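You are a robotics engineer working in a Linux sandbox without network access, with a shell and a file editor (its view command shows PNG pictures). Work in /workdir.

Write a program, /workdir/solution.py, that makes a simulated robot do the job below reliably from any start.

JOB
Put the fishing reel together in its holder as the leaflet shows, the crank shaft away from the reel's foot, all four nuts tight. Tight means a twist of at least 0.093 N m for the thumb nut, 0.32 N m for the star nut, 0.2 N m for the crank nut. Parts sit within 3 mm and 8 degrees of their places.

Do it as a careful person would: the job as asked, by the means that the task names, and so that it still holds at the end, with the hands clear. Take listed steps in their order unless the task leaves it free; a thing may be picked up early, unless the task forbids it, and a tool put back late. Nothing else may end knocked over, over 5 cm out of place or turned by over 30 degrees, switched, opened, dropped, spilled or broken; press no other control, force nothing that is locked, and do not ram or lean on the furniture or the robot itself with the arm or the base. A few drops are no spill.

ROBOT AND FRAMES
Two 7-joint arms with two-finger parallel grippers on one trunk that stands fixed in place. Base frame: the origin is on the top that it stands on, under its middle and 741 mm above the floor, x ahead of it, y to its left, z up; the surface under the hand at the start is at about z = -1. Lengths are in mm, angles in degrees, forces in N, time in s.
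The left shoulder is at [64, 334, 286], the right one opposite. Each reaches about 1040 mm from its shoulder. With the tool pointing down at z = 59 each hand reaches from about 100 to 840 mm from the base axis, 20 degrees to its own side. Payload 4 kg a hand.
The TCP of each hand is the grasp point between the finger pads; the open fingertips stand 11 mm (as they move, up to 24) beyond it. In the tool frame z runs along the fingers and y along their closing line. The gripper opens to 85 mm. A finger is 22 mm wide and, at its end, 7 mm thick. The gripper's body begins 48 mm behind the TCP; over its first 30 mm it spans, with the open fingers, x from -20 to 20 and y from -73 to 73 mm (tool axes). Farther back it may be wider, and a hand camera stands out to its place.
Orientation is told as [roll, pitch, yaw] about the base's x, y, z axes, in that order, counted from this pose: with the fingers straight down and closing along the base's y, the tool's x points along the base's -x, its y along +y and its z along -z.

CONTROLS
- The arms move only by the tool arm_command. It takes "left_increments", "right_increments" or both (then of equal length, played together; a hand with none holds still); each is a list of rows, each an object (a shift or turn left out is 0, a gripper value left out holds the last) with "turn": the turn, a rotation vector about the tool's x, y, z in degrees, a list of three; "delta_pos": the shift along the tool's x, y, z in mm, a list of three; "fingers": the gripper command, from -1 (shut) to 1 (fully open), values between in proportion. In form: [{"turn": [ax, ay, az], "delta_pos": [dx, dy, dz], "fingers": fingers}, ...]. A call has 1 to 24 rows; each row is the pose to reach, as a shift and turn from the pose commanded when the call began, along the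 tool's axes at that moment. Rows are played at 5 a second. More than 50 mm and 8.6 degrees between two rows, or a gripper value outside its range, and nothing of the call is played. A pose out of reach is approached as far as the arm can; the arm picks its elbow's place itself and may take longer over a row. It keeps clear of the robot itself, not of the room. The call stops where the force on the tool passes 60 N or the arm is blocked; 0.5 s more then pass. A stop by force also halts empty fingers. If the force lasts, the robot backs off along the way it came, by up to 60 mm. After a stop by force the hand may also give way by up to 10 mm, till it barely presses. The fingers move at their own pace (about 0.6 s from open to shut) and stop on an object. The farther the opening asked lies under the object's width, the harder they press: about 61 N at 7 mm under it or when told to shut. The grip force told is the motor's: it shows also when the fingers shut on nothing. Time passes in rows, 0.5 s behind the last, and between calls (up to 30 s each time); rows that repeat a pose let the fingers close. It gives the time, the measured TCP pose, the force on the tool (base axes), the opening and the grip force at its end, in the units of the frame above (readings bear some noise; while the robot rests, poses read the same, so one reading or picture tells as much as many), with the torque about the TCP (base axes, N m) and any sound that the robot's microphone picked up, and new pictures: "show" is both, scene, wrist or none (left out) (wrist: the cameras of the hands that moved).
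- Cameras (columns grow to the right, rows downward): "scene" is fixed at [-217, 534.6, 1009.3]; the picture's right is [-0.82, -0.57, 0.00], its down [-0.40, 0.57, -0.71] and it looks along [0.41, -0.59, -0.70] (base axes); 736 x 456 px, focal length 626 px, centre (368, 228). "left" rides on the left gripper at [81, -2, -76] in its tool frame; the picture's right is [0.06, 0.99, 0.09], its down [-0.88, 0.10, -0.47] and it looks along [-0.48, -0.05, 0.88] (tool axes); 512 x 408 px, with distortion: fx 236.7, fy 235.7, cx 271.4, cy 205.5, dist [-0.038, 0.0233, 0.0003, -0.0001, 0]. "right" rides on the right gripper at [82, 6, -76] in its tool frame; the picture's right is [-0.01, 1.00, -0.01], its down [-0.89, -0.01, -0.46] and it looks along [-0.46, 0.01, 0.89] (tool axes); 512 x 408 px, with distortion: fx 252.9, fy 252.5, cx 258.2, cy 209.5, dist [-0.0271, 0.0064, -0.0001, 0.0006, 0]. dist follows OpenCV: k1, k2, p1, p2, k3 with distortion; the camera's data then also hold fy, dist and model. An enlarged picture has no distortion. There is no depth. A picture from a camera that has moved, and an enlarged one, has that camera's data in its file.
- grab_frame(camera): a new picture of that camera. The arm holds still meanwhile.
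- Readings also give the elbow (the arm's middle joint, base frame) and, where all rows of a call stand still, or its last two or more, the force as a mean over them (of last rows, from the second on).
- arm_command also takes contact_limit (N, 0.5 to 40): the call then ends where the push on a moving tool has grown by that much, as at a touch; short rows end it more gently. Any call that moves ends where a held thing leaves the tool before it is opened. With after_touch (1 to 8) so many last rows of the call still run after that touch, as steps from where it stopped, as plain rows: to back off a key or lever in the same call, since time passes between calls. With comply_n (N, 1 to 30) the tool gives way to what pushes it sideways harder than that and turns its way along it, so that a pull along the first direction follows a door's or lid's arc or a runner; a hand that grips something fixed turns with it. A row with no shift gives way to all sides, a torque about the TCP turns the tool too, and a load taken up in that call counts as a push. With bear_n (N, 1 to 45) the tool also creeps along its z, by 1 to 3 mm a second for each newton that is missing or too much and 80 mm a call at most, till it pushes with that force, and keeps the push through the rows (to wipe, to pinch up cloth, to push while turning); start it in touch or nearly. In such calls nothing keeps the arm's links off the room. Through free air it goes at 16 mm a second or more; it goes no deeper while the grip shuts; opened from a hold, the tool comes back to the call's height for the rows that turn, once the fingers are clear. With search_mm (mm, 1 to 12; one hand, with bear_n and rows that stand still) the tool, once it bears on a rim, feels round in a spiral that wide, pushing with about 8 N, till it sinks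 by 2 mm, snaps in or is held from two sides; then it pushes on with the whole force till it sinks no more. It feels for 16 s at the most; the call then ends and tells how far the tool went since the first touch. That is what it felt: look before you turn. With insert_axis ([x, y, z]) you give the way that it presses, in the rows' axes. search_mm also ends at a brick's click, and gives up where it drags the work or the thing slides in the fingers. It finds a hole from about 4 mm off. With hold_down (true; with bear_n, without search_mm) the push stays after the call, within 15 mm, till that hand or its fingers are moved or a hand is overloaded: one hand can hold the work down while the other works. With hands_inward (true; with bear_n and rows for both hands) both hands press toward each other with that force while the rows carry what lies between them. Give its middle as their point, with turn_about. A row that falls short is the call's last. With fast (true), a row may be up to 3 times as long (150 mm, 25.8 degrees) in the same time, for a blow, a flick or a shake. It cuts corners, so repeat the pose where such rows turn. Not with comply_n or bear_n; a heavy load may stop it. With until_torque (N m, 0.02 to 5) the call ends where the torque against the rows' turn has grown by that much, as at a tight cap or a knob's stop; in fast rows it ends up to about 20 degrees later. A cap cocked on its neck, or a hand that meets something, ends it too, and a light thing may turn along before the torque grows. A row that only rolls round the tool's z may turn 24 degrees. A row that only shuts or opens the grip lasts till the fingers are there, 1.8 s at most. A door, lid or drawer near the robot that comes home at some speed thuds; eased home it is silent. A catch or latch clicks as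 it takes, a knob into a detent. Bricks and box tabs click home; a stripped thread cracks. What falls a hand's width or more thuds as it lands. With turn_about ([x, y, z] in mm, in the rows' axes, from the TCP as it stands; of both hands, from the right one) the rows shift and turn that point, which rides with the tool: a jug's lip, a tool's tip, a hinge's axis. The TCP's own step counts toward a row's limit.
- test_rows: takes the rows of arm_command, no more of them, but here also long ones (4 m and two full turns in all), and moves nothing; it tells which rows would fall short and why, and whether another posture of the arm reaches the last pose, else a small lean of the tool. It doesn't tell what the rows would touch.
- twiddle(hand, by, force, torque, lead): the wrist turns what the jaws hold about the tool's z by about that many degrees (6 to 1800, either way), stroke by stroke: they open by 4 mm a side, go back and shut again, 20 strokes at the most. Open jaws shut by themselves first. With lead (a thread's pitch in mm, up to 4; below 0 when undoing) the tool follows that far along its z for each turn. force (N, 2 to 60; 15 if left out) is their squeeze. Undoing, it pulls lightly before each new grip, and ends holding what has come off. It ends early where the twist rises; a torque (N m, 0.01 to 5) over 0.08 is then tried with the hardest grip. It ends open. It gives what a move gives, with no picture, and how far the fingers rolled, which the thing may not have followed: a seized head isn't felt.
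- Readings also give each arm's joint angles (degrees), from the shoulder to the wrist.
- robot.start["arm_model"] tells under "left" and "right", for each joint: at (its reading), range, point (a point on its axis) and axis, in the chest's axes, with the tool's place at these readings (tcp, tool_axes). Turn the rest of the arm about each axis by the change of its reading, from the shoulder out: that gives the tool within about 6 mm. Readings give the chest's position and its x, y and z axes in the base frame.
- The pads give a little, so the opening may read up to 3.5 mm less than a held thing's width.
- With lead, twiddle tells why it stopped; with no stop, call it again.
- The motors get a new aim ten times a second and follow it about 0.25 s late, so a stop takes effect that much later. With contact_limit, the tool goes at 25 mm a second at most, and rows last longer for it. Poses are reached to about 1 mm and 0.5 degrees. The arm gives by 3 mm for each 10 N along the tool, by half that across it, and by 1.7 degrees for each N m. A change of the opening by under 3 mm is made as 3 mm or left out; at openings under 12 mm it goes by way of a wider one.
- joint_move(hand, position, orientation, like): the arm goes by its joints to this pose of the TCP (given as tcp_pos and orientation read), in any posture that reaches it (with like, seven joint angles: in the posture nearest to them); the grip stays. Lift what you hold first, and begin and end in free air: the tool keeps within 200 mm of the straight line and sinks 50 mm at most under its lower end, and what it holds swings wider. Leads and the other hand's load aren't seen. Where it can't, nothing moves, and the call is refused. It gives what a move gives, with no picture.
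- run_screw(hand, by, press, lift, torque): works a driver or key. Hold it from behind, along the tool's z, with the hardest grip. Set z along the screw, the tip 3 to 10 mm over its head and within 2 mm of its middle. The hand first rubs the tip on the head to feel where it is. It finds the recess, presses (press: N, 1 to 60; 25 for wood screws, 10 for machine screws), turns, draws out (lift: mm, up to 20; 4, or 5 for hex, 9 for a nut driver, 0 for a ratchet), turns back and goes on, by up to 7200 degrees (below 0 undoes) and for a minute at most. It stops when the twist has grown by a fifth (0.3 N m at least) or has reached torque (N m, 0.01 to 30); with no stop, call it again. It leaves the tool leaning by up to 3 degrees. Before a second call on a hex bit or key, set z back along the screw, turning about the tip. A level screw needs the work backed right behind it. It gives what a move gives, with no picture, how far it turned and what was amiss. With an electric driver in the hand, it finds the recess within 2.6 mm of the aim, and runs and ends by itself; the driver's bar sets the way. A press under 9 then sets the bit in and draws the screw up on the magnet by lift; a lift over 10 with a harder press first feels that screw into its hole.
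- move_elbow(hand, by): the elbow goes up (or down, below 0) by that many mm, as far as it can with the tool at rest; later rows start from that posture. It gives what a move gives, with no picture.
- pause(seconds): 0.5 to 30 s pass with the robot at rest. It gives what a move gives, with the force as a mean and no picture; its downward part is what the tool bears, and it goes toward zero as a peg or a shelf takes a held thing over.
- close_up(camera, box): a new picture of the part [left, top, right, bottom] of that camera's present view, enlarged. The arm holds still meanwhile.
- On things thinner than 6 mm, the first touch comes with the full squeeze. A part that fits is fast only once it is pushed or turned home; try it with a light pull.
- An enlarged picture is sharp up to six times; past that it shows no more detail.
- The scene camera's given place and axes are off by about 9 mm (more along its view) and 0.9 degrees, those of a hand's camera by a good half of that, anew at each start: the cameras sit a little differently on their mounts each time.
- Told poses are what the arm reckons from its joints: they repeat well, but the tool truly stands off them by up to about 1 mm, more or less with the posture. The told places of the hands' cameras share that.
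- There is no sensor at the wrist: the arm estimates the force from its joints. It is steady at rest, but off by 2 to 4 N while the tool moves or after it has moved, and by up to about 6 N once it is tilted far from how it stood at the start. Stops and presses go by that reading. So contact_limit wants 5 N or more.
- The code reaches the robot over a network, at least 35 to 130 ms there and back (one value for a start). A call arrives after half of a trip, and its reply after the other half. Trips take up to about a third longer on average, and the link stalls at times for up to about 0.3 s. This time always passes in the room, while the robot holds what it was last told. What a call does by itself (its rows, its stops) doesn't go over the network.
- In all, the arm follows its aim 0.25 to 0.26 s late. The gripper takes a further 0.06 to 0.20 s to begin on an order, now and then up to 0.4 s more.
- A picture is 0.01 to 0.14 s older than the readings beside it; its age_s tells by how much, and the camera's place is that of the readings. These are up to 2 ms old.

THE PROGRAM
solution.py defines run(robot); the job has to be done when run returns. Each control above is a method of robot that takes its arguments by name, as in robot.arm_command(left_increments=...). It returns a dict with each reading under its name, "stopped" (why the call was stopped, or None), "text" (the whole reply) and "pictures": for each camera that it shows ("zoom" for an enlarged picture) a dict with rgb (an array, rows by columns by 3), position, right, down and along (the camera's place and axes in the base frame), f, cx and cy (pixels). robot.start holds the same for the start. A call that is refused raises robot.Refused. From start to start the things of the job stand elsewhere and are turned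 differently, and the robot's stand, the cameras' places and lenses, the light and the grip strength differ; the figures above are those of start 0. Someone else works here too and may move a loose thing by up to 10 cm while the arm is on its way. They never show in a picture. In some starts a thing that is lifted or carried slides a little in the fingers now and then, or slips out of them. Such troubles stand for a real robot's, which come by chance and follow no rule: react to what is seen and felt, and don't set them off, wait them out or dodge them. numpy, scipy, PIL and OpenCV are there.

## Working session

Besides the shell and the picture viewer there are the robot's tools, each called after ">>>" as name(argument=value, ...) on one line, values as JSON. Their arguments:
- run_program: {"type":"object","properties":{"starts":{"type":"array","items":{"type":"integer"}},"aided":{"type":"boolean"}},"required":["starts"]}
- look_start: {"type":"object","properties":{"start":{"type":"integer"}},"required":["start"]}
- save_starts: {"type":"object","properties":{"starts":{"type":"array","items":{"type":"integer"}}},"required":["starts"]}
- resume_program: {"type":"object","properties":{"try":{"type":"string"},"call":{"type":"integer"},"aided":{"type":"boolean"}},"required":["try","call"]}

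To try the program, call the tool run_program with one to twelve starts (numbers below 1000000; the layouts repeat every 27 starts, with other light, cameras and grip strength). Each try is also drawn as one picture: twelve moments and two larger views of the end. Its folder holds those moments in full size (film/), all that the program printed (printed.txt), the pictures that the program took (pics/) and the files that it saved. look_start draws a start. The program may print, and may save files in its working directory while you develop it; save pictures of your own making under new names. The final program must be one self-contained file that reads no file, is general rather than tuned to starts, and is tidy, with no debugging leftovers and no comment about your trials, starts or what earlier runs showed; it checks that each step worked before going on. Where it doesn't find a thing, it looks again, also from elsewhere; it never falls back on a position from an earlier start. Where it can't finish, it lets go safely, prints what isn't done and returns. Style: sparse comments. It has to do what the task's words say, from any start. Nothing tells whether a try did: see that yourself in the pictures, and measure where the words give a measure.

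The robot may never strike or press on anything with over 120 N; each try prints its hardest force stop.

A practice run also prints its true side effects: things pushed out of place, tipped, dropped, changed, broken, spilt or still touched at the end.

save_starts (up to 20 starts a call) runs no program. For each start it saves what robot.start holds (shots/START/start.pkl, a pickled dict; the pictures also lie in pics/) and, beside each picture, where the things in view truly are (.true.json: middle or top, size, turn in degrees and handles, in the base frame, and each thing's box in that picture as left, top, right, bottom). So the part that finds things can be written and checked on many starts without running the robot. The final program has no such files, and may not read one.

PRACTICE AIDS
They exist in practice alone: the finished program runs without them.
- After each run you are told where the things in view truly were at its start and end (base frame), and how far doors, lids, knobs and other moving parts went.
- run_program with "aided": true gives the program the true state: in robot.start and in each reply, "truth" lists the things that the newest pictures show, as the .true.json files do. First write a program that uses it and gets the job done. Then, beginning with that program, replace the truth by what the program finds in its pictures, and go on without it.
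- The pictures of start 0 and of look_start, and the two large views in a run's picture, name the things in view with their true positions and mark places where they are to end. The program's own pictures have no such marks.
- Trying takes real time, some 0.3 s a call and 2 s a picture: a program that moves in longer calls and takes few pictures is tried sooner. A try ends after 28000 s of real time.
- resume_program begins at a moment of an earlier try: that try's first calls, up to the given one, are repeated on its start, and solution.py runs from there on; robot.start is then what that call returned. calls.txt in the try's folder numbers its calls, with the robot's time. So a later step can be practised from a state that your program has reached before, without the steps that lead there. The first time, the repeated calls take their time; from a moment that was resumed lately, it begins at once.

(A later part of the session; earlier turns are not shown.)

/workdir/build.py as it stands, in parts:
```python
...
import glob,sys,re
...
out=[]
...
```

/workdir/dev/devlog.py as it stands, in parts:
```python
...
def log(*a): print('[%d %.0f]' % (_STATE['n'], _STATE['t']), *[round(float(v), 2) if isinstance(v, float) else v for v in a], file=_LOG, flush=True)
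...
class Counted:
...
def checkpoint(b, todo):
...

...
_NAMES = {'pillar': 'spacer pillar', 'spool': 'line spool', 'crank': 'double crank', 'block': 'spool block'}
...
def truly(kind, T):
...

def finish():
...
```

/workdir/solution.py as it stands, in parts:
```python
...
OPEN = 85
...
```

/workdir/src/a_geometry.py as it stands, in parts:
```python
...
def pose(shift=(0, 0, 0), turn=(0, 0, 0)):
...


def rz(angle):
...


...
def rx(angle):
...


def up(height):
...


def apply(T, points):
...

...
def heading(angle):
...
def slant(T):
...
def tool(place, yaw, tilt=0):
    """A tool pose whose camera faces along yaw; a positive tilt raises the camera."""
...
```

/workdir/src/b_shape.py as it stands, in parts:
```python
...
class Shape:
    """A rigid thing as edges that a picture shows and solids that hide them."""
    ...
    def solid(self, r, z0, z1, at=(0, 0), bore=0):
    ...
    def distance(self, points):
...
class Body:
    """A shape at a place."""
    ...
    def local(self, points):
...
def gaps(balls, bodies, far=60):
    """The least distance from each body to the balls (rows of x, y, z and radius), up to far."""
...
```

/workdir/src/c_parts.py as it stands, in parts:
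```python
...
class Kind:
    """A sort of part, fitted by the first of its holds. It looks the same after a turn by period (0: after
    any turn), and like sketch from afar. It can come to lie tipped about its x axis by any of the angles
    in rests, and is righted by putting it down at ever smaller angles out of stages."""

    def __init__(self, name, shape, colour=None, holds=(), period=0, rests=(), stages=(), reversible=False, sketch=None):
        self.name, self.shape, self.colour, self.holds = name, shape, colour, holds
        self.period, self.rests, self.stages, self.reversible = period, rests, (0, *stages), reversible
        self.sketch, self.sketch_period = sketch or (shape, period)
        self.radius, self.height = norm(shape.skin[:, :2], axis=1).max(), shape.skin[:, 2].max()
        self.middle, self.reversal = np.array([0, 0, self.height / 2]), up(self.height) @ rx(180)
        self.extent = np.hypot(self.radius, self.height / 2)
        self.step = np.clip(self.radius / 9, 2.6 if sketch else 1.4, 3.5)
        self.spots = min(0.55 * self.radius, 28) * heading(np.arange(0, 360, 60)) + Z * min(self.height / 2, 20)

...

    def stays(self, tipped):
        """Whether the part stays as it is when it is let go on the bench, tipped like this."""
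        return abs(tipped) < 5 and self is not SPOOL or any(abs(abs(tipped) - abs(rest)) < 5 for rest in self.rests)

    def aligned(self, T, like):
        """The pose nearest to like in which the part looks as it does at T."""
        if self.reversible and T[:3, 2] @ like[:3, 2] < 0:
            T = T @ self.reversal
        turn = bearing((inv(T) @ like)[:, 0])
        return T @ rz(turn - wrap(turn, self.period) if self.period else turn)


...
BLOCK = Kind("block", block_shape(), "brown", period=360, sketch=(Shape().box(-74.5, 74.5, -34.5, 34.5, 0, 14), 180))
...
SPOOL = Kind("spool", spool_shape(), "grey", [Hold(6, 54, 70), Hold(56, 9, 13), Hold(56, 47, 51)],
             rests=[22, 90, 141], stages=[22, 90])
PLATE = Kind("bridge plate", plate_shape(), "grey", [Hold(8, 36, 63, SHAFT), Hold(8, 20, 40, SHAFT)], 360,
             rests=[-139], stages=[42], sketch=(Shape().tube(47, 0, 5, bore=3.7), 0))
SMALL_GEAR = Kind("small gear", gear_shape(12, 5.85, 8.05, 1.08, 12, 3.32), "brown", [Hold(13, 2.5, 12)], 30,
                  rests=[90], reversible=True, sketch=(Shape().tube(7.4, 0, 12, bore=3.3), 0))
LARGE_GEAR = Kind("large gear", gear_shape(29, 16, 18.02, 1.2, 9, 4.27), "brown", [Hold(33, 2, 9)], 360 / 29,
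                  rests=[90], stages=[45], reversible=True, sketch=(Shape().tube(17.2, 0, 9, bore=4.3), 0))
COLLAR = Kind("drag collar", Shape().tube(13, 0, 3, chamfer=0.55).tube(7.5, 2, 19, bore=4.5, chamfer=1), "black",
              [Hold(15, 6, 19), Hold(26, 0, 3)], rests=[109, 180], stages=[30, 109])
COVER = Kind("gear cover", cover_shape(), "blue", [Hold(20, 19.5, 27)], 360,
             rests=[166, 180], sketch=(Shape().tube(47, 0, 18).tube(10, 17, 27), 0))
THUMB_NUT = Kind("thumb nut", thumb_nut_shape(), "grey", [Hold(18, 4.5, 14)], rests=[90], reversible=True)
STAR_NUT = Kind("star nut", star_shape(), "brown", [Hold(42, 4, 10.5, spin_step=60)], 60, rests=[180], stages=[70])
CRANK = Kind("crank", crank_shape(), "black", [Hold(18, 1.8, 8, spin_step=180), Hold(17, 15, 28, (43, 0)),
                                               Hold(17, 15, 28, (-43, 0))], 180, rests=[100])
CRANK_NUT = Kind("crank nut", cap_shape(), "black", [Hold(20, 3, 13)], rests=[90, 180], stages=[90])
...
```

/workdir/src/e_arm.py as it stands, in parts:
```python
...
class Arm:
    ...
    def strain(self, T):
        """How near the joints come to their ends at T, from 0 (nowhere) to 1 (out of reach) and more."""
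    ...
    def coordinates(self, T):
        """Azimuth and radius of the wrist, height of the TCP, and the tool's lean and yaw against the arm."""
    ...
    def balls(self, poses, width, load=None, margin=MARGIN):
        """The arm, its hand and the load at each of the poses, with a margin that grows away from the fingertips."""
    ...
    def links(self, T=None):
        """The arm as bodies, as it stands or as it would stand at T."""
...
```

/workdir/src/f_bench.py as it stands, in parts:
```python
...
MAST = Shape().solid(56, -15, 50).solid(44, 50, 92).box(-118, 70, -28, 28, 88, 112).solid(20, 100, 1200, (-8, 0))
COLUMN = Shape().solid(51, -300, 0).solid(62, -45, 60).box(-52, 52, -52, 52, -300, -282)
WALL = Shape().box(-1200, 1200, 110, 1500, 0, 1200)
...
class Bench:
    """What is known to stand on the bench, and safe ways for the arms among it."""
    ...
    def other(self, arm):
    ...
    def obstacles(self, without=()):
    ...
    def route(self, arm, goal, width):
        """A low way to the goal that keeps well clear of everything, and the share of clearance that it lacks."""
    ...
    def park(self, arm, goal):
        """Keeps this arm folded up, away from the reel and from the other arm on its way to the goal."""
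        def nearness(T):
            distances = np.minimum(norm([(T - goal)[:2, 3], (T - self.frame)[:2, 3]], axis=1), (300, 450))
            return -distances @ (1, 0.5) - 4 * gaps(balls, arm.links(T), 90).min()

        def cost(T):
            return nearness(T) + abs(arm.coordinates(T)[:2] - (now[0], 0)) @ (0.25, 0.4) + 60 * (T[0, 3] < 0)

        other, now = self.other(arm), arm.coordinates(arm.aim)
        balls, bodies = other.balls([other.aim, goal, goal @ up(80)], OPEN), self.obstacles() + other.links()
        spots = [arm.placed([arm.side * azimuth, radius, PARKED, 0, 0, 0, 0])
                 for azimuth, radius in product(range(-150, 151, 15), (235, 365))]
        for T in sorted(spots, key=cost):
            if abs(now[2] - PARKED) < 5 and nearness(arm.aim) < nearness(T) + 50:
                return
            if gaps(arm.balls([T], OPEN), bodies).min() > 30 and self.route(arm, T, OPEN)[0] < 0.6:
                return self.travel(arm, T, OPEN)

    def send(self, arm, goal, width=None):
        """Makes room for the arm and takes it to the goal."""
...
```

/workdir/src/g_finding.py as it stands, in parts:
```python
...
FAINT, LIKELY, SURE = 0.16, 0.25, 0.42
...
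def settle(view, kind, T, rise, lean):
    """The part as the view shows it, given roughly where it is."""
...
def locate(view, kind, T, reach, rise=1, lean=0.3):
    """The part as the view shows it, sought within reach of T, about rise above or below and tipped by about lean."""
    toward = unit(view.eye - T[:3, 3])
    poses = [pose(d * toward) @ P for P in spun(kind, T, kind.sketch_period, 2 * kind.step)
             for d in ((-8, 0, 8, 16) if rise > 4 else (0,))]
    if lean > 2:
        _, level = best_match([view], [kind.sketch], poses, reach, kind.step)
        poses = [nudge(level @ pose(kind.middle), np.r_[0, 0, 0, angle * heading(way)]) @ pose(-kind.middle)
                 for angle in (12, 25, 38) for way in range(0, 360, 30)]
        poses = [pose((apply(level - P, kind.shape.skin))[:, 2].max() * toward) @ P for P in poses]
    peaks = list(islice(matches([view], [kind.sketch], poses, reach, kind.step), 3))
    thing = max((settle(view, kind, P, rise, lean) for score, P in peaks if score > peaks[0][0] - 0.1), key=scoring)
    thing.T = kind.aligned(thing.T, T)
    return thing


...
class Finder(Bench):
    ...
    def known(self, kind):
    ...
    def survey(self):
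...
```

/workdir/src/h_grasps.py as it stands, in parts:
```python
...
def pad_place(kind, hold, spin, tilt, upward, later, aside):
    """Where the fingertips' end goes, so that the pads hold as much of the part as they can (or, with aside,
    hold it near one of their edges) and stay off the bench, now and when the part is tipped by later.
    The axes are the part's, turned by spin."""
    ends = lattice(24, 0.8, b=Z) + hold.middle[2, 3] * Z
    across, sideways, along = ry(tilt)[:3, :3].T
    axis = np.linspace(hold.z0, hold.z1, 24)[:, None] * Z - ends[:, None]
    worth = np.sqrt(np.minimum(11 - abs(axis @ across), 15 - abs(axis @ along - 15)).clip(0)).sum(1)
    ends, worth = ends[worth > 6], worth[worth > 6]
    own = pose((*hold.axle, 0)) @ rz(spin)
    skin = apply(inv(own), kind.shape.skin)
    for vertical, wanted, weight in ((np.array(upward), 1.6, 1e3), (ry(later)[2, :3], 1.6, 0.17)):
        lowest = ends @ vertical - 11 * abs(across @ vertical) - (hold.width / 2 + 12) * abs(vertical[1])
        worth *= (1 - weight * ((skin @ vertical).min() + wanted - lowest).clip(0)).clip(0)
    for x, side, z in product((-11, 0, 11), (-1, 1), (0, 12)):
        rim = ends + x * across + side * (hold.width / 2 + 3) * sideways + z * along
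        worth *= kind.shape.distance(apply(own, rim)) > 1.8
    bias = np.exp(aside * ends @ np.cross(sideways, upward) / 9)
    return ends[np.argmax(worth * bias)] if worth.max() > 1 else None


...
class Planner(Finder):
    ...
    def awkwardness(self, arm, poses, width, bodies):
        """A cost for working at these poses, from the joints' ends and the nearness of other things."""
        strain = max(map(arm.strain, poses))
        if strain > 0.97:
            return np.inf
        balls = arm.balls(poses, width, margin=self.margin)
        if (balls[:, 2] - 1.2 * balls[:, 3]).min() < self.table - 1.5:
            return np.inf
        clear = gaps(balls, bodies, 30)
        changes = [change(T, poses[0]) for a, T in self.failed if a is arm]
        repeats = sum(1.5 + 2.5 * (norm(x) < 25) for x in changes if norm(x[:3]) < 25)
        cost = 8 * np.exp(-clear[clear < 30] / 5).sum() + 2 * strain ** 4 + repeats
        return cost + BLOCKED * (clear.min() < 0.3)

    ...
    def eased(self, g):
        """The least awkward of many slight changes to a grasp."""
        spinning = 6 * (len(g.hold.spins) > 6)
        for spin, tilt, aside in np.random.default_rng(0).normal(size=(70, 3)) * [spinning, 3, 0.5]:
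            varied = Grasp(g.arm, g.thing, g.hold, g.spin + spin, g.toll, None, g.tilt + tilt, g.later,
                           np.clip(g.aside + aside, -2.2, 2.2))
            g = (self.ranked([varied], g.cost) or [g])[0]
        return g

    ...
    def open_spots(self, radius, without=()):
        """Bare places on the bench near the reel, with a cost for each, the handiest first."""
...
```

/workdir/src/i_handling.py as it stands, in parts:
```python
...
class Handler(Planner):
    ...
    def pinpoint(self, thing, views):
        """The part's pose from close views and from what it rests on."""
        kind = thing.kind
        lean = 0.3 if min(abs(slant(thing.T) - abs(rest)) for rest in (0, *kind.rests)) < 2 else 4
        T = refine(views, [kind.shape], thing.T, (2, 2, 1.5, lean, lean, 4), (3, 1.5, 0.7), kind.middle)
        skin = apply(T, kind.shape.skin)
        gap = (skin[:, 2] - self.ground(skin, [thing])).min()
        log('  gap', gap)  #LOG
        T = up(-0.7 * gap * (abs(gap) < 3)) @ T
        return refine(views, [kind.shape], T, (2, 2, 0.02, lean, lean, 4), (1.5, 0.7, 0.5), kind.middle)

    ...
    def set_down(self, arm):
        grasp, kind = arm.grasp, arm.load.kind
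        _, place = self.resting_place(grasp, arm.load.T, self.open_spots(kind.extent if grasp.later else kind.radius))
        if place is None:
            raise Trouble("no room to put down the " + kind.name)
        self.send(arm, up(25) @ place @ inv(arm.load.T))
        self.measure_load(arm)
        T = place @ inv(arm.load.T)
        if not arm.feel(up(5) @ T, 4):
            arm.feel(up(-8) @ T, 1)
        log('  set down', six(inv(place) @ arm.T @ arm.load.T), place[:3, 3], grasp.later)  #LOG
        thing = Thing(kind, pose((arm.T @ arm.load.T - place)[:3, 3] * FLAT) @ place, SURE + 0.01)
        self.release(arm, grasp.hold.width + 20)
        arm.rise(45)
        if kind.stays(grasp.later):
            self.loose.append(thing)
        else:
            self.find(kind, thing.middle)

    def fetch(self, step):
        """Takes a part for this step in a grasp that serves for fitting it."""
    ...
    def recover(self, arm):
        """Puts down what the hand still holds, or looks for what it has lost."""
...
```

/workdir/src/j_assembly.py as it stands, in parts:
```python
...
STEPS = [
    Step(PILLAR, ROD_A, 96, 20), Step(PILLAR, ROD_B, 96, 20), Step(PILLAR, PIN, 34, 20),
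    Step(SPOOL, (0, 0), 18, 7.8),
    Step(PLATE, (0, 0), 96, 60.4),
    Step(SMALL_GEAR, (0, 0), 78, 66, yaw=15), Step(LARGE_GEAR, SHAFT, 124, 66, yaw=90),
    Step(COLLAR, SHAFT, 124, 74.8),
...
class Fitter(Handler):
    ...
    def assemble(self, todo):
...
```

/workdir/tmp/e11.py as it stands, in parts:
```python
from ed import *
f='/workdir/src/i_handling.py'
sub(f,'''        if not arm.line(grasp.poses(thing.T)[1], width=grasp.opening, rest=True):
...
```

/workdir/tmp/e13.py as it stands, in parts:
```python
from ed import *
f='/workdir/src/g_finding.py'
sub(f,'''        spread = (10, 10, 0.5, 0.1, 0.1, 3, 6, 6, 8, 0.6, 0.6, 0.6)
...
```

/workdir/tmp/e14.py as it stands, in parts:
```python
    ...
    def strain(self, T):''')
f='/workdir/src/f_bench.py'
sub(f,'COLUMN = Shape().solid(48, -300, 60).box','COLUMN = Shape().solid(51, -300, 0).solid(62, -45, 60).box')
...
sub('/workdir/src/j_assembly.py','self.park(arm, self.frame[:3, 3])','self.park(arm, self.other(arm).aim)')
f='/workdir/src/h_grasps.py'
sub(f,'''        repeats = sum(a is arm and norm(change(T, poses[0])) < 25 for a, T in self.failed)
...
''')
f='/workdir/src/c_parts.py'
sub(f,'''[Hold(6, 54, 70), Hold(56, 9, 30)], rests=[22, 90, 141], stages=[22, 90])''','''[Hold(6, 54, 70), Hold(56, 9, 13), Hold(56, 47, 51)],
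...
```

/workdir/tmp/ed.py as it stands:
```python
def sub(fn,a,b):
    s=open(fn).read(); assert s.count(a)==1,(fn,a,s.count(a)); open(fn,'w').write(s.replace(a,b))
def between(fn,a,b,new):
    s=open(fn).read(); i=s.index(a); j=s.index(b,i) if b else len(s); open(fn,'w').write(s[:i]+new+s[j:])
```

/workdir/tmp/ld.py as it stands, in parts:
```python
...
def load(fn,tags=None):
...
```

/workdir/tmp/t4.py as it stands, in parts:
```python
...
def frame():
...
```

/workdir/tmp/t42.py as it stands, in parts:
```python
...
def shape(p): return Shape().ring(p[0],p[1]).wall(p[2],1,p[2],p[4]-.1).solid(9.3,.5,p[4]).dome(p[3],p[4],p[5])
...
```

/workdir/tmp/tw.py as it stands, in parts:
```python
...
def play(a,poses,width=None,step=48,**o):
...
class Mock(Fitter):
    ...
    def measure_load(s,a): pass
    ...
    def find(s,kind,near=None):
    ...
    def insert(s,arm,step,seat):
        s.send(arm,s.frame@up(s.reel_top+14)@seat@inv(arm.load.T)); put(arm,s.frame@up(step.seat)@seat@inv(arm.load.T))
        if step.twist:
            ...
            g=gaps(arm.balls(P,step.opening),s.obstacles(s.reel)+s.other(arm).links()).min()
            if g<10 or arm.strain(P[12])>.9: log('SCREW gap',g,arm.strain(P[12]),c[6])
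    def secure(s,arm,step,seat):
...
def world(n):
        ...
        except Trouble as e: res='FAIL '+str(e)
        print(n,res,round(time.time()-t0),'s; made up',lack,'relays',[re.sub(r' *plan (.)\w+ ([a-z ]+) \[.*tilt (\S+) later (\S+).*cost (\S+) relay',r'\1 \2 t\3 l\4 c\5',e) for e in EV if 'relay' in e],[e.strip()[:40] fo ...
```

```bash
cd /workdir && cat > tmp/e15.py <<'EOF'
from ed import *
f='/workdir/src/h_grasps.py'
sub(f,'np.minimum(11 - abs(axis @ across)','np.minimum(12.5 - abs(axis @ across)')
sub(f,'np.cross(sideways, upward) / 9)','np.cross(sideways, upward) / 5)')
sub(f,'* [spinning, 3, 0.5]:','* [spinning, 3, 0.4]:')
sub(f,'np.clip(g.aside + aside, -2.2, 2.2))','np.clip(g.aside + aside, -2, 2))')
EOF
cd tmp && python3 e15.py && python3 t50.py
```

```text
left small gear 161 -20 0.9 35 0.00875 [6.2 1.2] [10.1 -0.  19.1] 6
left small gear 177 -19 0.7 35 0.00875 [3.2 1.1] [10.2  0.  19.4] 6
left small gear 173 -21 0.8 35 0.00875 [7.3 1.1] [10. -0. 19.] 5
left small gear 173 -18 0.4 35 0.00875 [2.6 0.6] [ 9.4  0.  19.7] 6
left small gear 180 -18 0.3 35 0.00875 [1.8 0.5] [ 9.5 -0.  19.8] 6
left small gear 160 -21 0.6 34 0.00875 [8.  0.5] [ 9.3  0.  19.3] 6
left small gear 181 -19 0.6 33 0.00875 [3.6 1.4] [ 9.4 -0.  19.6] 6
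left small gear 169 -18 1.0 34 0.00875 [2.5 1.1] [10.2 -0.  19.4] 6
```

```bash
cd /workdir && cat > tmp/e16.py <<'EOF'
from ed import *
f='/workdir/src/h_grasps.py'
sub(f,'np.cross(sideways, upward) / 5)','np.cross(sideways, upward) / 10)')
sub(f,'size=(70, 3)) * [spinning, 3, 0.4]:','size=(90, 3)) * [spinning, 2.5, 0.7]:')
sub(f,'np.clip(g.aside + aside, -2, 2))','np.clip(g.aside + aside, -4, 4))')
sub(f,'cost = 8 * np.exp(-clear[clear < 30] / 5).sum() +','cost = 8 * np.exp(-clear[clear < 30, None] / (5, 1)).sum() +')
f='/workdir/src/c_parts.py'
sub(f,'''out of stages."""

    def __init__(self, name, shape, colour=None, holds=(), period=0, rests=(), stages=(), reversible=False, sketch=None):
''','''out of stages. Turned over
    about the height mirror it looks much the same, and if it is reversible it is the same."""

    def __init__(self, name, shape, colour=None, holds=(), period=0, rests=(), stages=(), reversible=False, mirror=0,
                 sketch=None):
''')
sub(f,'''        self.middle, self.reversal = np.array([0, 0, self.height / 2]), up(self.height) @ rx(180)
''','''        self.middle, self.mirror = np.array([0, 0, self.height / 2]), mirror
        self.reversal = up(2 * mirror or self.height) @ rx(180)
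''')
sub(f,'stages=[22, 90])','stages=[22, 90], mirror=29.95)')
sub(f,'rests=[180], stages=[70])','rests=[180], stages=[70],\n                mirror=6.95)')
f='/workdir/src/g_finding.py'
sub(f,'''    thing.T = kind.aligned(thing.T, T)
''','''    if kind.mirror:
        turned = settle(view, kind, thing.T @ kind.reversal, rise, lean)
        if thing.score > LIKELY: log('    twin', kind.name, slant(thing.T), thing.score, turned.score, truly(kind, thing.T))  #LOG
        if turned.score + 0.1 * kind.rests_at(slant(turned.T)) > thing.score + 0.1 * kind.rests_at(slant(thing.T)) + 0.03:
            thing = turned
    thing.T = kind.aligned(thing.T, T)
''')
f='/workdir/src/c_parts.py'
between(f,'    def stays(','    def aligned(','''    def rests_at(self, tipped):
        return any(abs(abs(tipped) - abs(rest)) < 3 for rest in (0, *self.rests))

''')
f='/workdir/src/i_handling.py'
sub(f,'lean = 0.3 if min(abs(slant(thing.T) - abs(rest)) for rest in (0, *kind.rests)) < 2 else 4','lean = 0.3 if kind.rests_at(slant(thing.T)) else 4')
sub(f,'if kind.stays(grasp.later):','if kind.rests_at(grasp.later) and kind is not SPOOL:')
EOF
cd tmp && python3 e16.py && python3 t50.py; grep -n "stays" ../src/*.py; sed -n '/^\[639 /,/^\[800 /p' ../runs/023_start7/log.txt | grep -E "plan|set down|suspect|TRUE|hover|over" | cut -c1-170 | head -40
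```

```text
the small gear cannot be gripped where it is
the small gear cannot be gripped where it is
the small gear cannot be gripped where it is
the small gear cannot be gripped where it is
the small gear cannot be gripped where it is
the small gear cannot be gripped where it is
left small gear 181 -19 0.5 39 0.00875 [3.9 1.3] [ 8.7 -0.  19.9] 4
the small gear cannot be gripped where it is
[639 868]     suspect spool 0 0.2850124 0.57 [  6.7  -81.75  25.86]
[639 868]  plan left spool [  6.7  -81.75  25.86] slant 37.54 spin 120.54 tilt -58.02 later 22 open 70 cost 21.34 relay
[650 884]   hover 0.42 [ 0.95  0.8   1.15  0.21 -0.14  0.18]
[652 888]   over 0.45 [-0.11  0.05 -0.09 -0.1  -0.08  0.  ] z 8.76 | true [ 3.6 -5.  -7.9] yaw -0 tilt 142
[659 898]       TRUE line spool [ 10. -86. 100.] yaw 110.0 tilt 142 was [[7.0, -107.0, 19.0], [10.0, -87.0, 19.0]]
[660 899]       TRUE line spool [  38. -138.  101.] yaw 160.0 tilt 147 was [[10.0, -87.0, 19.0], [10.0, -86.0, 100.0]]
[661 900]       TRUE line spool [  83. -179.  102.] yaw -164.0 tilt 159 was [[125.0, -192.0, 26.0], [38.0, -138.0, 101.0]]
[666 908]   set down [ 1.09 -2.64  8.12 -0.01 -0.27 -0.12] [  91.13 -175.09   -8.44] 22
[667 908]       TRUE line spool [  82. -177.   19.] yaw -157.0 tilt 142 was [[38.0, -138.0, 101.0], [83.0, -179.0, 102.0]]
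[668 911]  plan left spool [  79.61 -182.2    24.01] slant 22.0 spin 120.54 tilt -34.0 later 0 open 20 cost 5.47 relay
[669 911]       TRUE line spool [  83. -184.   19.] yaw -153.0 tilt 142 was [[83.0, -179.0, 102.0], [82.0, -177.0, 19.0]]
[672 916]   hover 0.22 [-18.35 -15.85  -0.28 -29.09  32.53   5.41]
[697 931]     suspect spool 141 0.4176135 0.25 [  77.56 -185.63   19.57]
[717 962]     suspect spool 22 0.3712749 0.57 [  78.16 -186.26   24.53]
[717 962]  plan left spool [  78.16 -186.26   24.53] slant 37.88 spin 262.77 tilt -49.88 later 0 open 20 cost 7.15 relay
[734 994]   hover 0.46 [-2.36  0.74  1.36  0.11  0.18  0.12]
[736 998]   over 0.49 [ 0.73  0.19  0.78  0.09 -0.13  0.07] z 8.63 | true [ 6.4  1.5 -7.7] yaw 0 tilt 142
[745 1008]       TRUE line spool [ 114. -167.  100.] yaw -151.0 tilt 141 was [[82.0, -177.0, 19.0], [83.0, -184.0, 19.0]]
[746 1010]       TRUE line spool [  72. -158.   96.] yaw -150.0 tilt 156 was [[83.0, -184.0, 19.0], [114.0, -167.0, 100.0]]
[747 1012]       TRUE line spool [  38. -162.   94.] yaw -146.0 tilt 172 was [[114.0, -167.0, 100.0], [72.0, -158.0, 96.0]]
[748 1014]       TRUE line spool [  28. -166.   96.] yaw -144.0 tilt 179 was [[72.0, -158.0, 96.0], [38.0, -162.0, 94.0]]
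[749 1015]       TRUE line spool [ 122. -170.  103.] yaw -140.0 tilt 172 was [[38.0, -162.0, 94.0], [28.0, -166.0, 96.0]]
[750 1016]       TRUE line spool [ 108. -174.   82.] yaw -139.0 tilt 174 was [[28.0, -166.0, 96.0], [122.0, -170.0, 103.0]]
[751 1017]       TRUE line spool [  80. -182.   41.] yaw -138.0 tilt 180 was [[122.0, -170.0, 103.0], [108.0, -174.0, 82.0]]
[754 1019]       TRUE line spool [  80. -182.   26.] yaw -138.0 tilt 179 was [[108.0, -174.0, 82.0], [80.0, -182.0, 41.0]]
[754 1021]   set down [ 0.93 -0.6   9.61 -0.08  0.09 -0.14] [  79.77 -181.64   -9.58] 0
[774 1044]     suspect spool 0 0.48482773 0.57 [  77.19 -180.19   31.5 ]
[774 1044]  plan left spool [  77.19 -180.19   31.5 ] slant 0.55 spin 150 tilt 0 later 0 open 20 cost 4.46 
[792 1072]   hover 0.53 [ 2.58 -0.2   3.05  0.07 -0.01 -0.  ]
[794 1075]   over 0.52 [ 0.12 -0.17  0.38  0.03 -0.21 -0.35] z 9.52 | true [ 0.2 -0.4 -8.9] yaw -0 tilt 180
[801 1083]       TRUE line spool [  80. -181.   47.] yaw -138.0 tilt 180 was [[80.0, -182.0, 41.0], [80.0, -182.0, 26.0]]
[805 1087]       TRUE line spool [ 129. -169.   78.] yaw -123.0 tilt 180 was [[80.0, -182.0, 26.0], [80.0, -181.0, 47.0]]
[806 1090]       TRUE line spool [ 260. -108.  169.] yaw -76.0 tilt 179 was []
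[807 1091]       TRUE line spool [157.  24. 156.] yaw -105.0 tilt 180 was []
[808 1093]       TRUE line spool [107. 122. 148.] yaw -124.0 tilt 180 was []
[809 1095]       TRUE line spool [ 82. 197. 141.] yaw -138.0 tilt 180 was [[107.0, 122.0, 148.0]]
[811 1101]       TRUE line spool [ 92. 142. 156.] yaw 145.0 tilt 180 was [[107.0, 122.0, 148.0], [82.0, 197.0, 141.0]]
[812 1102]       TRUE line spool [118.  59. 157.] yaw 154.0 tilt 180 was [[107.0, 122.0, 148.0], [92.0, 142.0, 156.0]]
[813 1104]       TRUE line spool [164. -48. 160.] yaw 166.0 tilt 180 was [[157.0, 24.0, 156.0]]
[814 1105]       TRUE line spool [ 208. -124.  162.] yaw 176.0 tilt 180 was [[260.0, -108.0, 169.0], [164.0, -48.0, 160.0]]
```

```bash
cd /workdir && cat > tmp/e17.py <<'EOF'
from ed import *
f='/workdir/src/h_grasps.py'
sub(f,'cost = 8 * np.exp(-clear[clear < 30, None] / (5, 1)).sum() +','cost = 8 * np.exp(-clear[clear < 30] / 5).sum() + 3 * max(2 - clear.min(), 0) +')
EOF
cd tmp && python3 e17.py && python3 t50.py
```

```text
left small gear 161 -20 1.7 39 0.00875 [6.6 1.2] [10.   0.  19.1] 5
left small gear 175 -19 2.1 43 0.00875 [3.3 0.8] [10.2 -0.  19.3] 5
left small gear 172 -19 1.5 38 0.00875 [4.5 1.1] [10.1 -0.  19.3] 4
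left small gear 174 -18 1.0 40 0.00875 [1.8 1. ] [ 9.5  0.  19.7] 4
left small gear 181 -18 1.2 40 0.00875 [2.3 1. ] [ 9.5  0.  19.8] 5
left small gear 160 -20 1.6 37 0.00875 [6.3 1.3] [10.  -0.  19.1] 4
left small gear 182 -19 -0.0 38 0.00875 [6.  0.5] [ 7.8 -0.  20. ] 4
left small gear 169 -18 0.6 39 0.00875 [2.5 0.5] [ 9.5 -0.  19.7] 4
```

```bash
cd /workdir && cat > dev/x3.py <<'EOF'

class Dropper(Fitter):
    target = None
    def plan(self, step):
        things = self.known(step.kind); keep = [(t, t.score) for t in things]
        if self.target is not None and len(things) > 1:
            for t in things:
                if any(norm(t.middle - p) < 15 for p in self.target): t.score = 0.01
        try: return Fitter.plan(self, step)
        finally:
            for t, s in keep: t.score = s

def drop(b, arm, rng, lean):
    kind = arm.load.kind; spots = b.open_spots(60)
    for i in range(200):
        spot = spots[int(rng.integers(min(len(spots), 20)))][1]
        T = tool(spot + rng.uniform(115, 150) * Z, rng.uniform(0, 360), rng.choice([-1, 1]) * rng.uniform(*lean))
        if b.awkwardness(arm, [T, up(30) @ T], OPEN, b.obstacles()) < 1.2: break
    way = heading(rng.uniform(0, 360)) * 15
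    b.send(arm, T)
    b.target = [t.middle for t in b.known(kind)]
    arm.load = None
    arm.play([pose(way * k / 3) @ T for k in (1, 2, 3, 3)], OPEN)
    b.robot.pause(seconds=1)
    r = b.robot.grab_frame(camera=arm.name)
    log('DROPPED', kind.name, [(t['centre'], t['tilt']) for t in _STATE['truth'] if t['name'] == _NAMES.get(kind.name, kind.name)], spot)
    b.find(kind, spot)

def run(robot):
    robot = Counted(robot)
    b = Dropper(robot, [BLOCK] + [s.kind for s in STEPS])
    b.survey()
    rng = np.random.default_rng(int(abs(b.frame[0, 3] * 1000)))
    order = KINDS_TO_DROP(); order = [order[i] for i in rng.permutation(len(order))]
    if norm(b.frame[:2, 3] - (240, -263)) < 10: order = [SMALL_GEAR] + [k for k in order if k is not SMALL_GEAR]
    for kind in order:
        step = [s for s in STEPS if s.kind is kind][0]; b.target = None
        for k in range(3):
            if _STATE['t'] > LIMIT: break
            try:
                checkpoint(b, STEPS); t0 = _STATE['t']
                arm = b.fetch(step); b.measure_load(arm)
                log('RESULT ok', kind.name, k, round(_STATE['t'] - t0), 's', truly(kind, arm.T @ arm.load.T))
                if k == 2: b.set_down(arm)
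                else: drop(b, arm, rng, (20, 56))
            except Trouble as e:
                log('RESULT TROUBLE', kind.name, k, e)
                try:
                    for arm in b.arms: b.recover(arm)
                except Trouble as e: log('TROUBLE in recover', e)
                if 'cannot' in str(e) or 'found' in str(e) or 'picked' in str(e): break
    finish()
LIMIT = 2300
def KINDS_TO_DROP(): return [SPOOL, THUMB_NUT, CRANK_NUT, COLLAR, SMALL_GEAR, CRANK, STAR_NUT, PLATE, LARGE_GEAR, COVER]
EOF
python3 build.py dev/x3.py; python3 tmp/lint.py | grep -v "undefined top"; cd tmp && (timeout 560 python3 tw.py 0 1 2 4 5 7 > o1.txt 2>&1 & timeout 560 python3 tw.py 11 12 14 15 16 18 19 23 24 > o2.txt 2>&1; wait); cat o1.txt o2.txt | cut -c1-430
```

```text
2162 lines
unused __getattr__
0 ok 28 s; made up [] relays ['l pillar t-11.9 l0 c16.5', 'l gear cover t11.8 l0 c11.5', 'r star nut t-12.0 l0 c9.8', 'l crank t0.2 l0 c10.5'] []
1 ok 21 s; made up [] relays ['l spool t21.0 l0 c9.7', 'l bridge plate t-11.7 l0 c10.6', 'l star nut t11.9 l0 c10.0'] []
2 ok 14 s; made up [] relays ['l bridge plate t-22.0 l0 c11.0', 'r small gear t-12.0 l0 c10.8'] []
4 ok 31 s; made up [] relays ['l pillar t-90.3 l90.0 c31.4', 'l pillar t-45.0 l0 c17.2', 'r gear cover t-12.1 l0 c10.7', 'l thumb nut t-22.0 l0 c12.4', 'l star nut t12.0 l0 c10.1', 'r crank nut t-12.0 l0 c13.0'] []
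5 ok 30 s; made up [] relays ['r pillar t0.0 l0 c10.7', 'r pillar t-46.6 l0 c16.2', 'r gear cover t-22.2 l0 c10.7', 'r star nut t-12.0 l0 c10.6', 'r crank t-22.0 l0 c11.0', 'r crank nut t-22.0 l0 c9.7'] ['tight route right 0.5 [ 65.5 540.   63.3']
7 ok 61 s; made up [] relays ['r pillar t-11.9 l0 c10.1', 'l pillar t-26.2 l0 c14.5', 'l small gear t-19.3 l0 c39.2', 'r drag collar t-12.0 l0 c11.0', 'r gear cover t-11.7 l0 c10.7', 'l thumb nut t12.0 l0 c10.4', 'l thumb nut t12.0 l0 c10.8', 'r crank t0.2 l0 c10.3', 'r crank nut t-33.0 l0 c12.4'] ['tight route left 0.4 [-74.2 686.1  40.9 ', 'SCREW gap 3.1 0.8 114.7', 'SCREW gap -7.4 0.6 115.5', 'tight route right 0.5 [-90. 23
11 ok 18 s; made up [] relays ['l thumb nut t-0.0 l0 c9.1', 'r star nut t22.0 l0 c11.5', 'r crank t-21.8 l0 c11.8'] []
12 ok 15 s; made up [] relays ['l bridge plate t-12.0 l0 c10.1', 'l thumb nut t-33.0 l0 c12.0'] []
14 FAIL no free way for the left arm 51 s; made up [] relays ['l drag collar t-33.0 l0 c13.0', 'l drag collar t-33.0 l0 c12.6', 'l drag collar t-33.0 l0 c12.6', 'l drag collar t-33.0 l0 c12.6', 'l drag collar t-33.0 l0 c12.6'] ['tight route left 0.5 [ 45. 235. 410.   0', 'tight route left 1.0 [-116.2  597.    43', 'TROUBLE no free way for the left arm', 'tight route left 1.0 [-116.2  597.    43']
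16 ok 15 s; made up [] relays ['r pillar t-22.0 l0 c10.9', 'l small gear t22.0 l0 c12.5', 'l thumb nut t12.0 l0 c12.3', 'r star nut t-22.0 l0 c10.2', 'r crank nut t-12.0 l0 c8.9'] []
18 ok 14 s; made up ['large gear'] relays ['r large gear t12.0 l0 c10.5', 'r thumb nut t12.0 l0 c9.9', 'r crank nut t-4.3 l0 c9.7'] []
19 ok 14 s; made up [] relays ['l pillar t-12.0 l0 c9.6', 'r gear cover t-12.0 l0 c10.7', 'l thumb nut t-12.0 l0 c8.8'] []
23 ok 13 s; made up [] relays ['l pillar t57.0 l0 c15.7', 'l small gear t-12.0 l0 c9.4', 'r gear cover t12.0 l0 c9.8', 'l star nut t-9.8 l0 c11.5'] []
24 FAIL the spool cannot be gripped where it is 14 s; made up [] relays ['l spool t-33.1 l0 c12.6'] ['tight route left 1.3 [-124.1  257.8   95', 'TROUBLE no free way for the left arm', 'tight route left 1.3 [-124.1  257.8   95', 'TROUBLE in recovery no free way for the ']
```

```bash
cd /workdir && cat > tmp/e18.py <<'EOF'
from ed import *
sub('/workdir/src/f_bench.py','solid(51, -300, 0).solid(62, -45, 60).box','solid(50.5, -300, 60).box')
sub('/workdir/src/h_grasps.py','''        clear = gaps(balls, bodies, 30)
''','''        clear = gaps(balls, bodies + [Body(SHOULDER, pose(self.other(arm).shoulder))], 30)
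''')
sub('/workdir/src/f_bench.py','WALL = ','SHOULDER = Shape().solid(60, -45, 100)\nWALL = ')
EOF
cd tmp && python3 e18.py && (timeout 560 python3 tw.py 14 2 > o1.txt 2>&1 & timeout 560 python3 tw.py 24 16 > o2.txt 2>&1; wait); cat o1.txt o2.txt | cut -c1-430
```

```text
14 ok 23 s; made up [] relays ['l drag collar t-33.0 l0 c12.9', 'l crank nut t-12.0 l0 c12.0'] ['tight route left 0.5 [ 45. 235. 410.   0', 'tight route left 0.7 [-116.2  597.    43']
2 ok 21 s; made up [] relays ['l bridge plate t-22.0 l0 c11.0', 'r small gear t-12.0 l0 c10.8'] ['tight route left 0.2 [-129.   306.5   71']
24 FAIL the spool cannot be gripped where it is 14 s; made up [] relays ['l spool t-33.1 l0 c12.6'] ['tight route left 1.4 [-124.1  257.8   95', 'TROUBLE no free way for the left arm', 'tight route left 1.4 [-124.1  257.8   95', 'TROUBLE in recovery no free way for the ']
16 ok 17 s; made up [] relays ['r pillar t-22.0 l0 c10.9', 'l small gear t-2.2 l0 c12.4', 'l thumb nut t12.0 l0 c12.3', 'r star nut t-22.0 l0 c10.2', 'r crank nut t-12.0 l0 c8.9'] ['tight route left 0.5 [-15. 235. 410.   0']
```

```bash
cd /workdir && cat > tmp/t51.py <<'EOF'
from tw import *
import f_bench
orig=Bench.travel
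CASES=[]
def travel(s,arm,goal,width=None):
    w=arm.width if width is None else width
    lack,poses=s.route(arm,goal,w)
    if lack>.3:
        print('lack',round(lack,2),arm.name,arm.coordinates(arm.aim),arm.coordinates(goal),'other',s.other(arm).coordinates(s.other(arm).T)[:3])
        bodies=s.obstacles()+s.other(arm).links(); names=[getattr(getattr(b,'kind',0),'name',i) for i,b in enumerate(bodies)]
        for T in poses[::2]:
            B=arm.balls([T],w,arm.load); g=gaps(B,bodies); i=g.argmin(); j=(bodies[i].shape.distance(bodies[i].local(B[:,:3]))-B[:,3]).argmin()
            if g[i]<15 or arm.strain(T)>1: print('   ',arm.coordinates(T),names[i],len(bodies),round(g[i]),apply(inv(T),B[j,:3]).round(),round(arm.strain(T),2))
        if lack>.75: raise SystemExit
    return orig(s,arm,goal,width)
Bench.travel=travel
b=world(int(sys.argv[1])); b.assemble(b.todo)
EOF
cd tmp; (python3 t51.py 24 > o1.txt 2>&1 & python3 t51.py 14 > o2.txt 2>&1; wait); cat o1.txt o2.txt
```

```text
lack 1.39 left [-124.1  257.8   95.     6.1   32.4   -0.   -11. ] [-76.6 340.8 100.    7.7  32.2  -0.  -13.4] other [  0. 235. 410.]
    [-126.2  254.4  177.5    6.1   32.4   -0.   -14.3] 1 27 12 [18. 19. 72.] 0.81
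    [-127.6  252.2  232.4    6.1   32.4   -0.   -16.5] 1 27 9 [18. 19. 72.] 0.8
    [-129.1  249.9  287.4    6.1   32.4   -0.   -18.8] 1 27 6 [18. 19. 72.] 0.81
    [-130.5  247.6  342.4    6.1   32.4   -0.   -21. ] 1 27 3 [18. 19. 72.] 0.82
    [-129.5  248.7  373.6    6.1   32.4   -0.   -15.7] 1 27 6 [18. 19. 72.] 0.91
    [-126.1  253.2  381.     6.1   32.4   -0.    -2.8] 1 27 13 [-8.  7. 44.] 0.94
    [-111.9  256.   387.9    6.5   32.4   -0.    13.1] 0 27 14 [   0.    0. -309.] 0.96
    [-93.7 248.3 379.1   7.3  32.3  -0.    6.2] 1 27 13 [-10.   7.  42.] 0.93
    [-87.8 329.5 389.1   7.7  32.2  -0.    1.9] 0 27 -1 [   0.    0. -309.] 0.95
    [-85.5 331.8 331.3   7.7  32.2  -0.   -1.1] 0 27 12 [   0.   -0. -309.] 0.74
lack 0.51 left [ 45. 235. 410.   0.   0.  -0.   0.] [-117.4  639.1   90.1    9.9   31.5   -0.   -17.6] other [-75. 235. 410.]
    [-142.7  268.7  410.1    9.3   29.6   -0.   -63.1] 0 28 60 [ -20.  -73. -100.] 1.0
    [-156.3  279.5  410.     9.9   31.5   -0.   -65.3] 0 28 60 [-20. -73. -48.] 1.02
    [-153.5  307.2  410.     9.9   31.5   -0.   -52.4] 0 28 60 [-20. -73. -48.] 1.01
    [-150.7  334.9  410.     9.9   31.5   -0.   -39.4] 0 28 60 [-20. -73. -48.] 1.01
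    [-147.9  362.7  410.     9.9   31.5   -0.   -26.5] 0 28 60 [-20. -73. -48.] 1.02
    [-145.1  390.4  410.     9.9   31.5   -0.   -13.5] 0 28 60 [-20. -73. -48.] 1.04
lack 0.74 left [-116.2  597.    43.8   10.6   31.2   -0.   -18.9] [-78.9 582.7  46.6   6.4  32.4  -0.  -11.1] other [-75. 235. 410.]
    [-119.6  590.7   53.3   10.6   31.2   -0.   -20.3] 0 27 9 [-19.  38. -15.] 0.75
    [-126.6  578.1   72.3   10.6   31.2   -0.   -23.3] 0 27 12 [ -8. -11.   0.] 0.79
    [-122.9  241.5  117.1   10.6   31.2   -0.   -18.2] 1 27 13 [-19.  39. -15.] 0.97
    [-104.4  246.8  101.6    9.8   31.5   -0.    -4.8] 0 27 9 [   0.   -0. -309.] 0.97
    [-98.9 246.8 101.6   8.1  32.   -0.    5.4] 0 27 9 [   0.   -0. -309.] 0.97
    [-93.4 246.9 101.6   6.4  32.4  -0.   15.6] 1 27 14 [-11.  14.  24.] 0.97
    [-91.4 245.1 107.2   6.4  32.4  -0.   13.4] 1 27 12 [-11.  14.  24.] 0.97
    [-89.5 243.1 112.9   6.4  32.4  -0.   11.2] 1 27 10 [-11.  14.  24.] 0.97
    [-87.5 241.1 118.5   6.4  32.4  -0.    9. ] 1 27 7 [-11.  14.  24.] 0.97
```

```bash
cd /workdir && cat > tmp/e19.py <<'EOF'
from ed import *
between('/workdir/src/f_bench.py','        best = (np.inf,)','        return best[:2]','''        best = (np.inf,)
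        for (radius, lean), rise in product(((0, 1), (300, 1), (250, 0), (190, 0)), (0, 35, 70, 120, 190, 290)):
            if best[0] > 0.15:
                stops = np.array([a, a, b, b])
                stops[:, 2] = lowest + rise
                stops[1:3, 1] = radius or stops[1:3, 1]
                stops[1:3, 3:6] *= lean
                best = min(best, way(stops), key=first)
        for shake in np.random.default_rng(0).normal(size=(120, 4, 7)) * [3, 20, 20, 3, 3, 0, 12]:
            if best[0] > 0.15:
                best = min(best, way(best[2] + shake), key=first)
''')
EOF
cd tmp && python3 e19.py && (timeout 560 python3 tw.py 14 2 5 4 > o1.txt 2>&1 & timeout 560 python3 tw.py 24 16 7 > o2.txt 2>&1; wait); cat o1.txt o2.txt | sed 's/relays \[[^]]*\]//' | cut -c1-430
```

```text
14 ok 21 s; made up []  []
2 ok 19 s; made up []  []
5 ok 30 s; made up []  []
4 ok 27 s; made up []  []
24 ok 19 s; made up []  []
16 ok 16 s; made up []  []
7 ok 54 s; made up []  ['SCREW gap 3.1 0.8 114.7', 'SCREW gap -7.4 0.6 115.5', 'SCREW gap -6.7 0.6 115.5']
```

```bash
cd /workdir && cat > tmp/e20.py <<'EOF'
from ed import *
sub('/workdir/src/f_bench.py','''        balls, bodies = other.balls([other.aim, goal, goal @ up(80)], OPEN), self.obstacles() + other.links()
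''','''        balls = other.balls([other.aim, goal @ up(80), *(goal @ rz(turn) for turn in range(0, 360, 90))], OPEN)
        bodies = self.obstacles() + other.links()
''')
sub('/workdir/tmp/tw.py',"log('SCREW gap',g,arm.strain(P[12]),c[6])","log('SCREW gap',g,gaps(arm.balls(P,step.opening),s.other(arm).links()),s.other(arm).coordinates(s.other(arm).T)[:2])")
sub('/workdir/tmp/tw.py',"e.strip()[:40]","e.strip()[:60]")
EOF
cd tmp && python3 e20.py && (timeout 560 python3 tw.py 4 14 > o1.txt 2>&1 & timeout 560 python3 tw.py 7 > o2.txt 2>&1; wait); cat o1.txt o2.txt | sed 's/relays \[[^]]*\]//' | cut -c1-430; cd ..; python3 build.py dev/x3.py; cp -r src old/src_025
```

```text
4 ok 31 s; made up []  []
14 ok 21 s; made up []  []
7 ok 58 s; made up []  ['SCREW gap 3.1 [ 3.1 60.  60.  60. ] [-90. 365.]', 'SCREW gap -7.4 [-7.4 60.  60.  60. ] [-90. 365.]', 'SCREW gap -2.4 [-2.4 60.  60.  60. ] [-90. 235.]']
2167 lines
```

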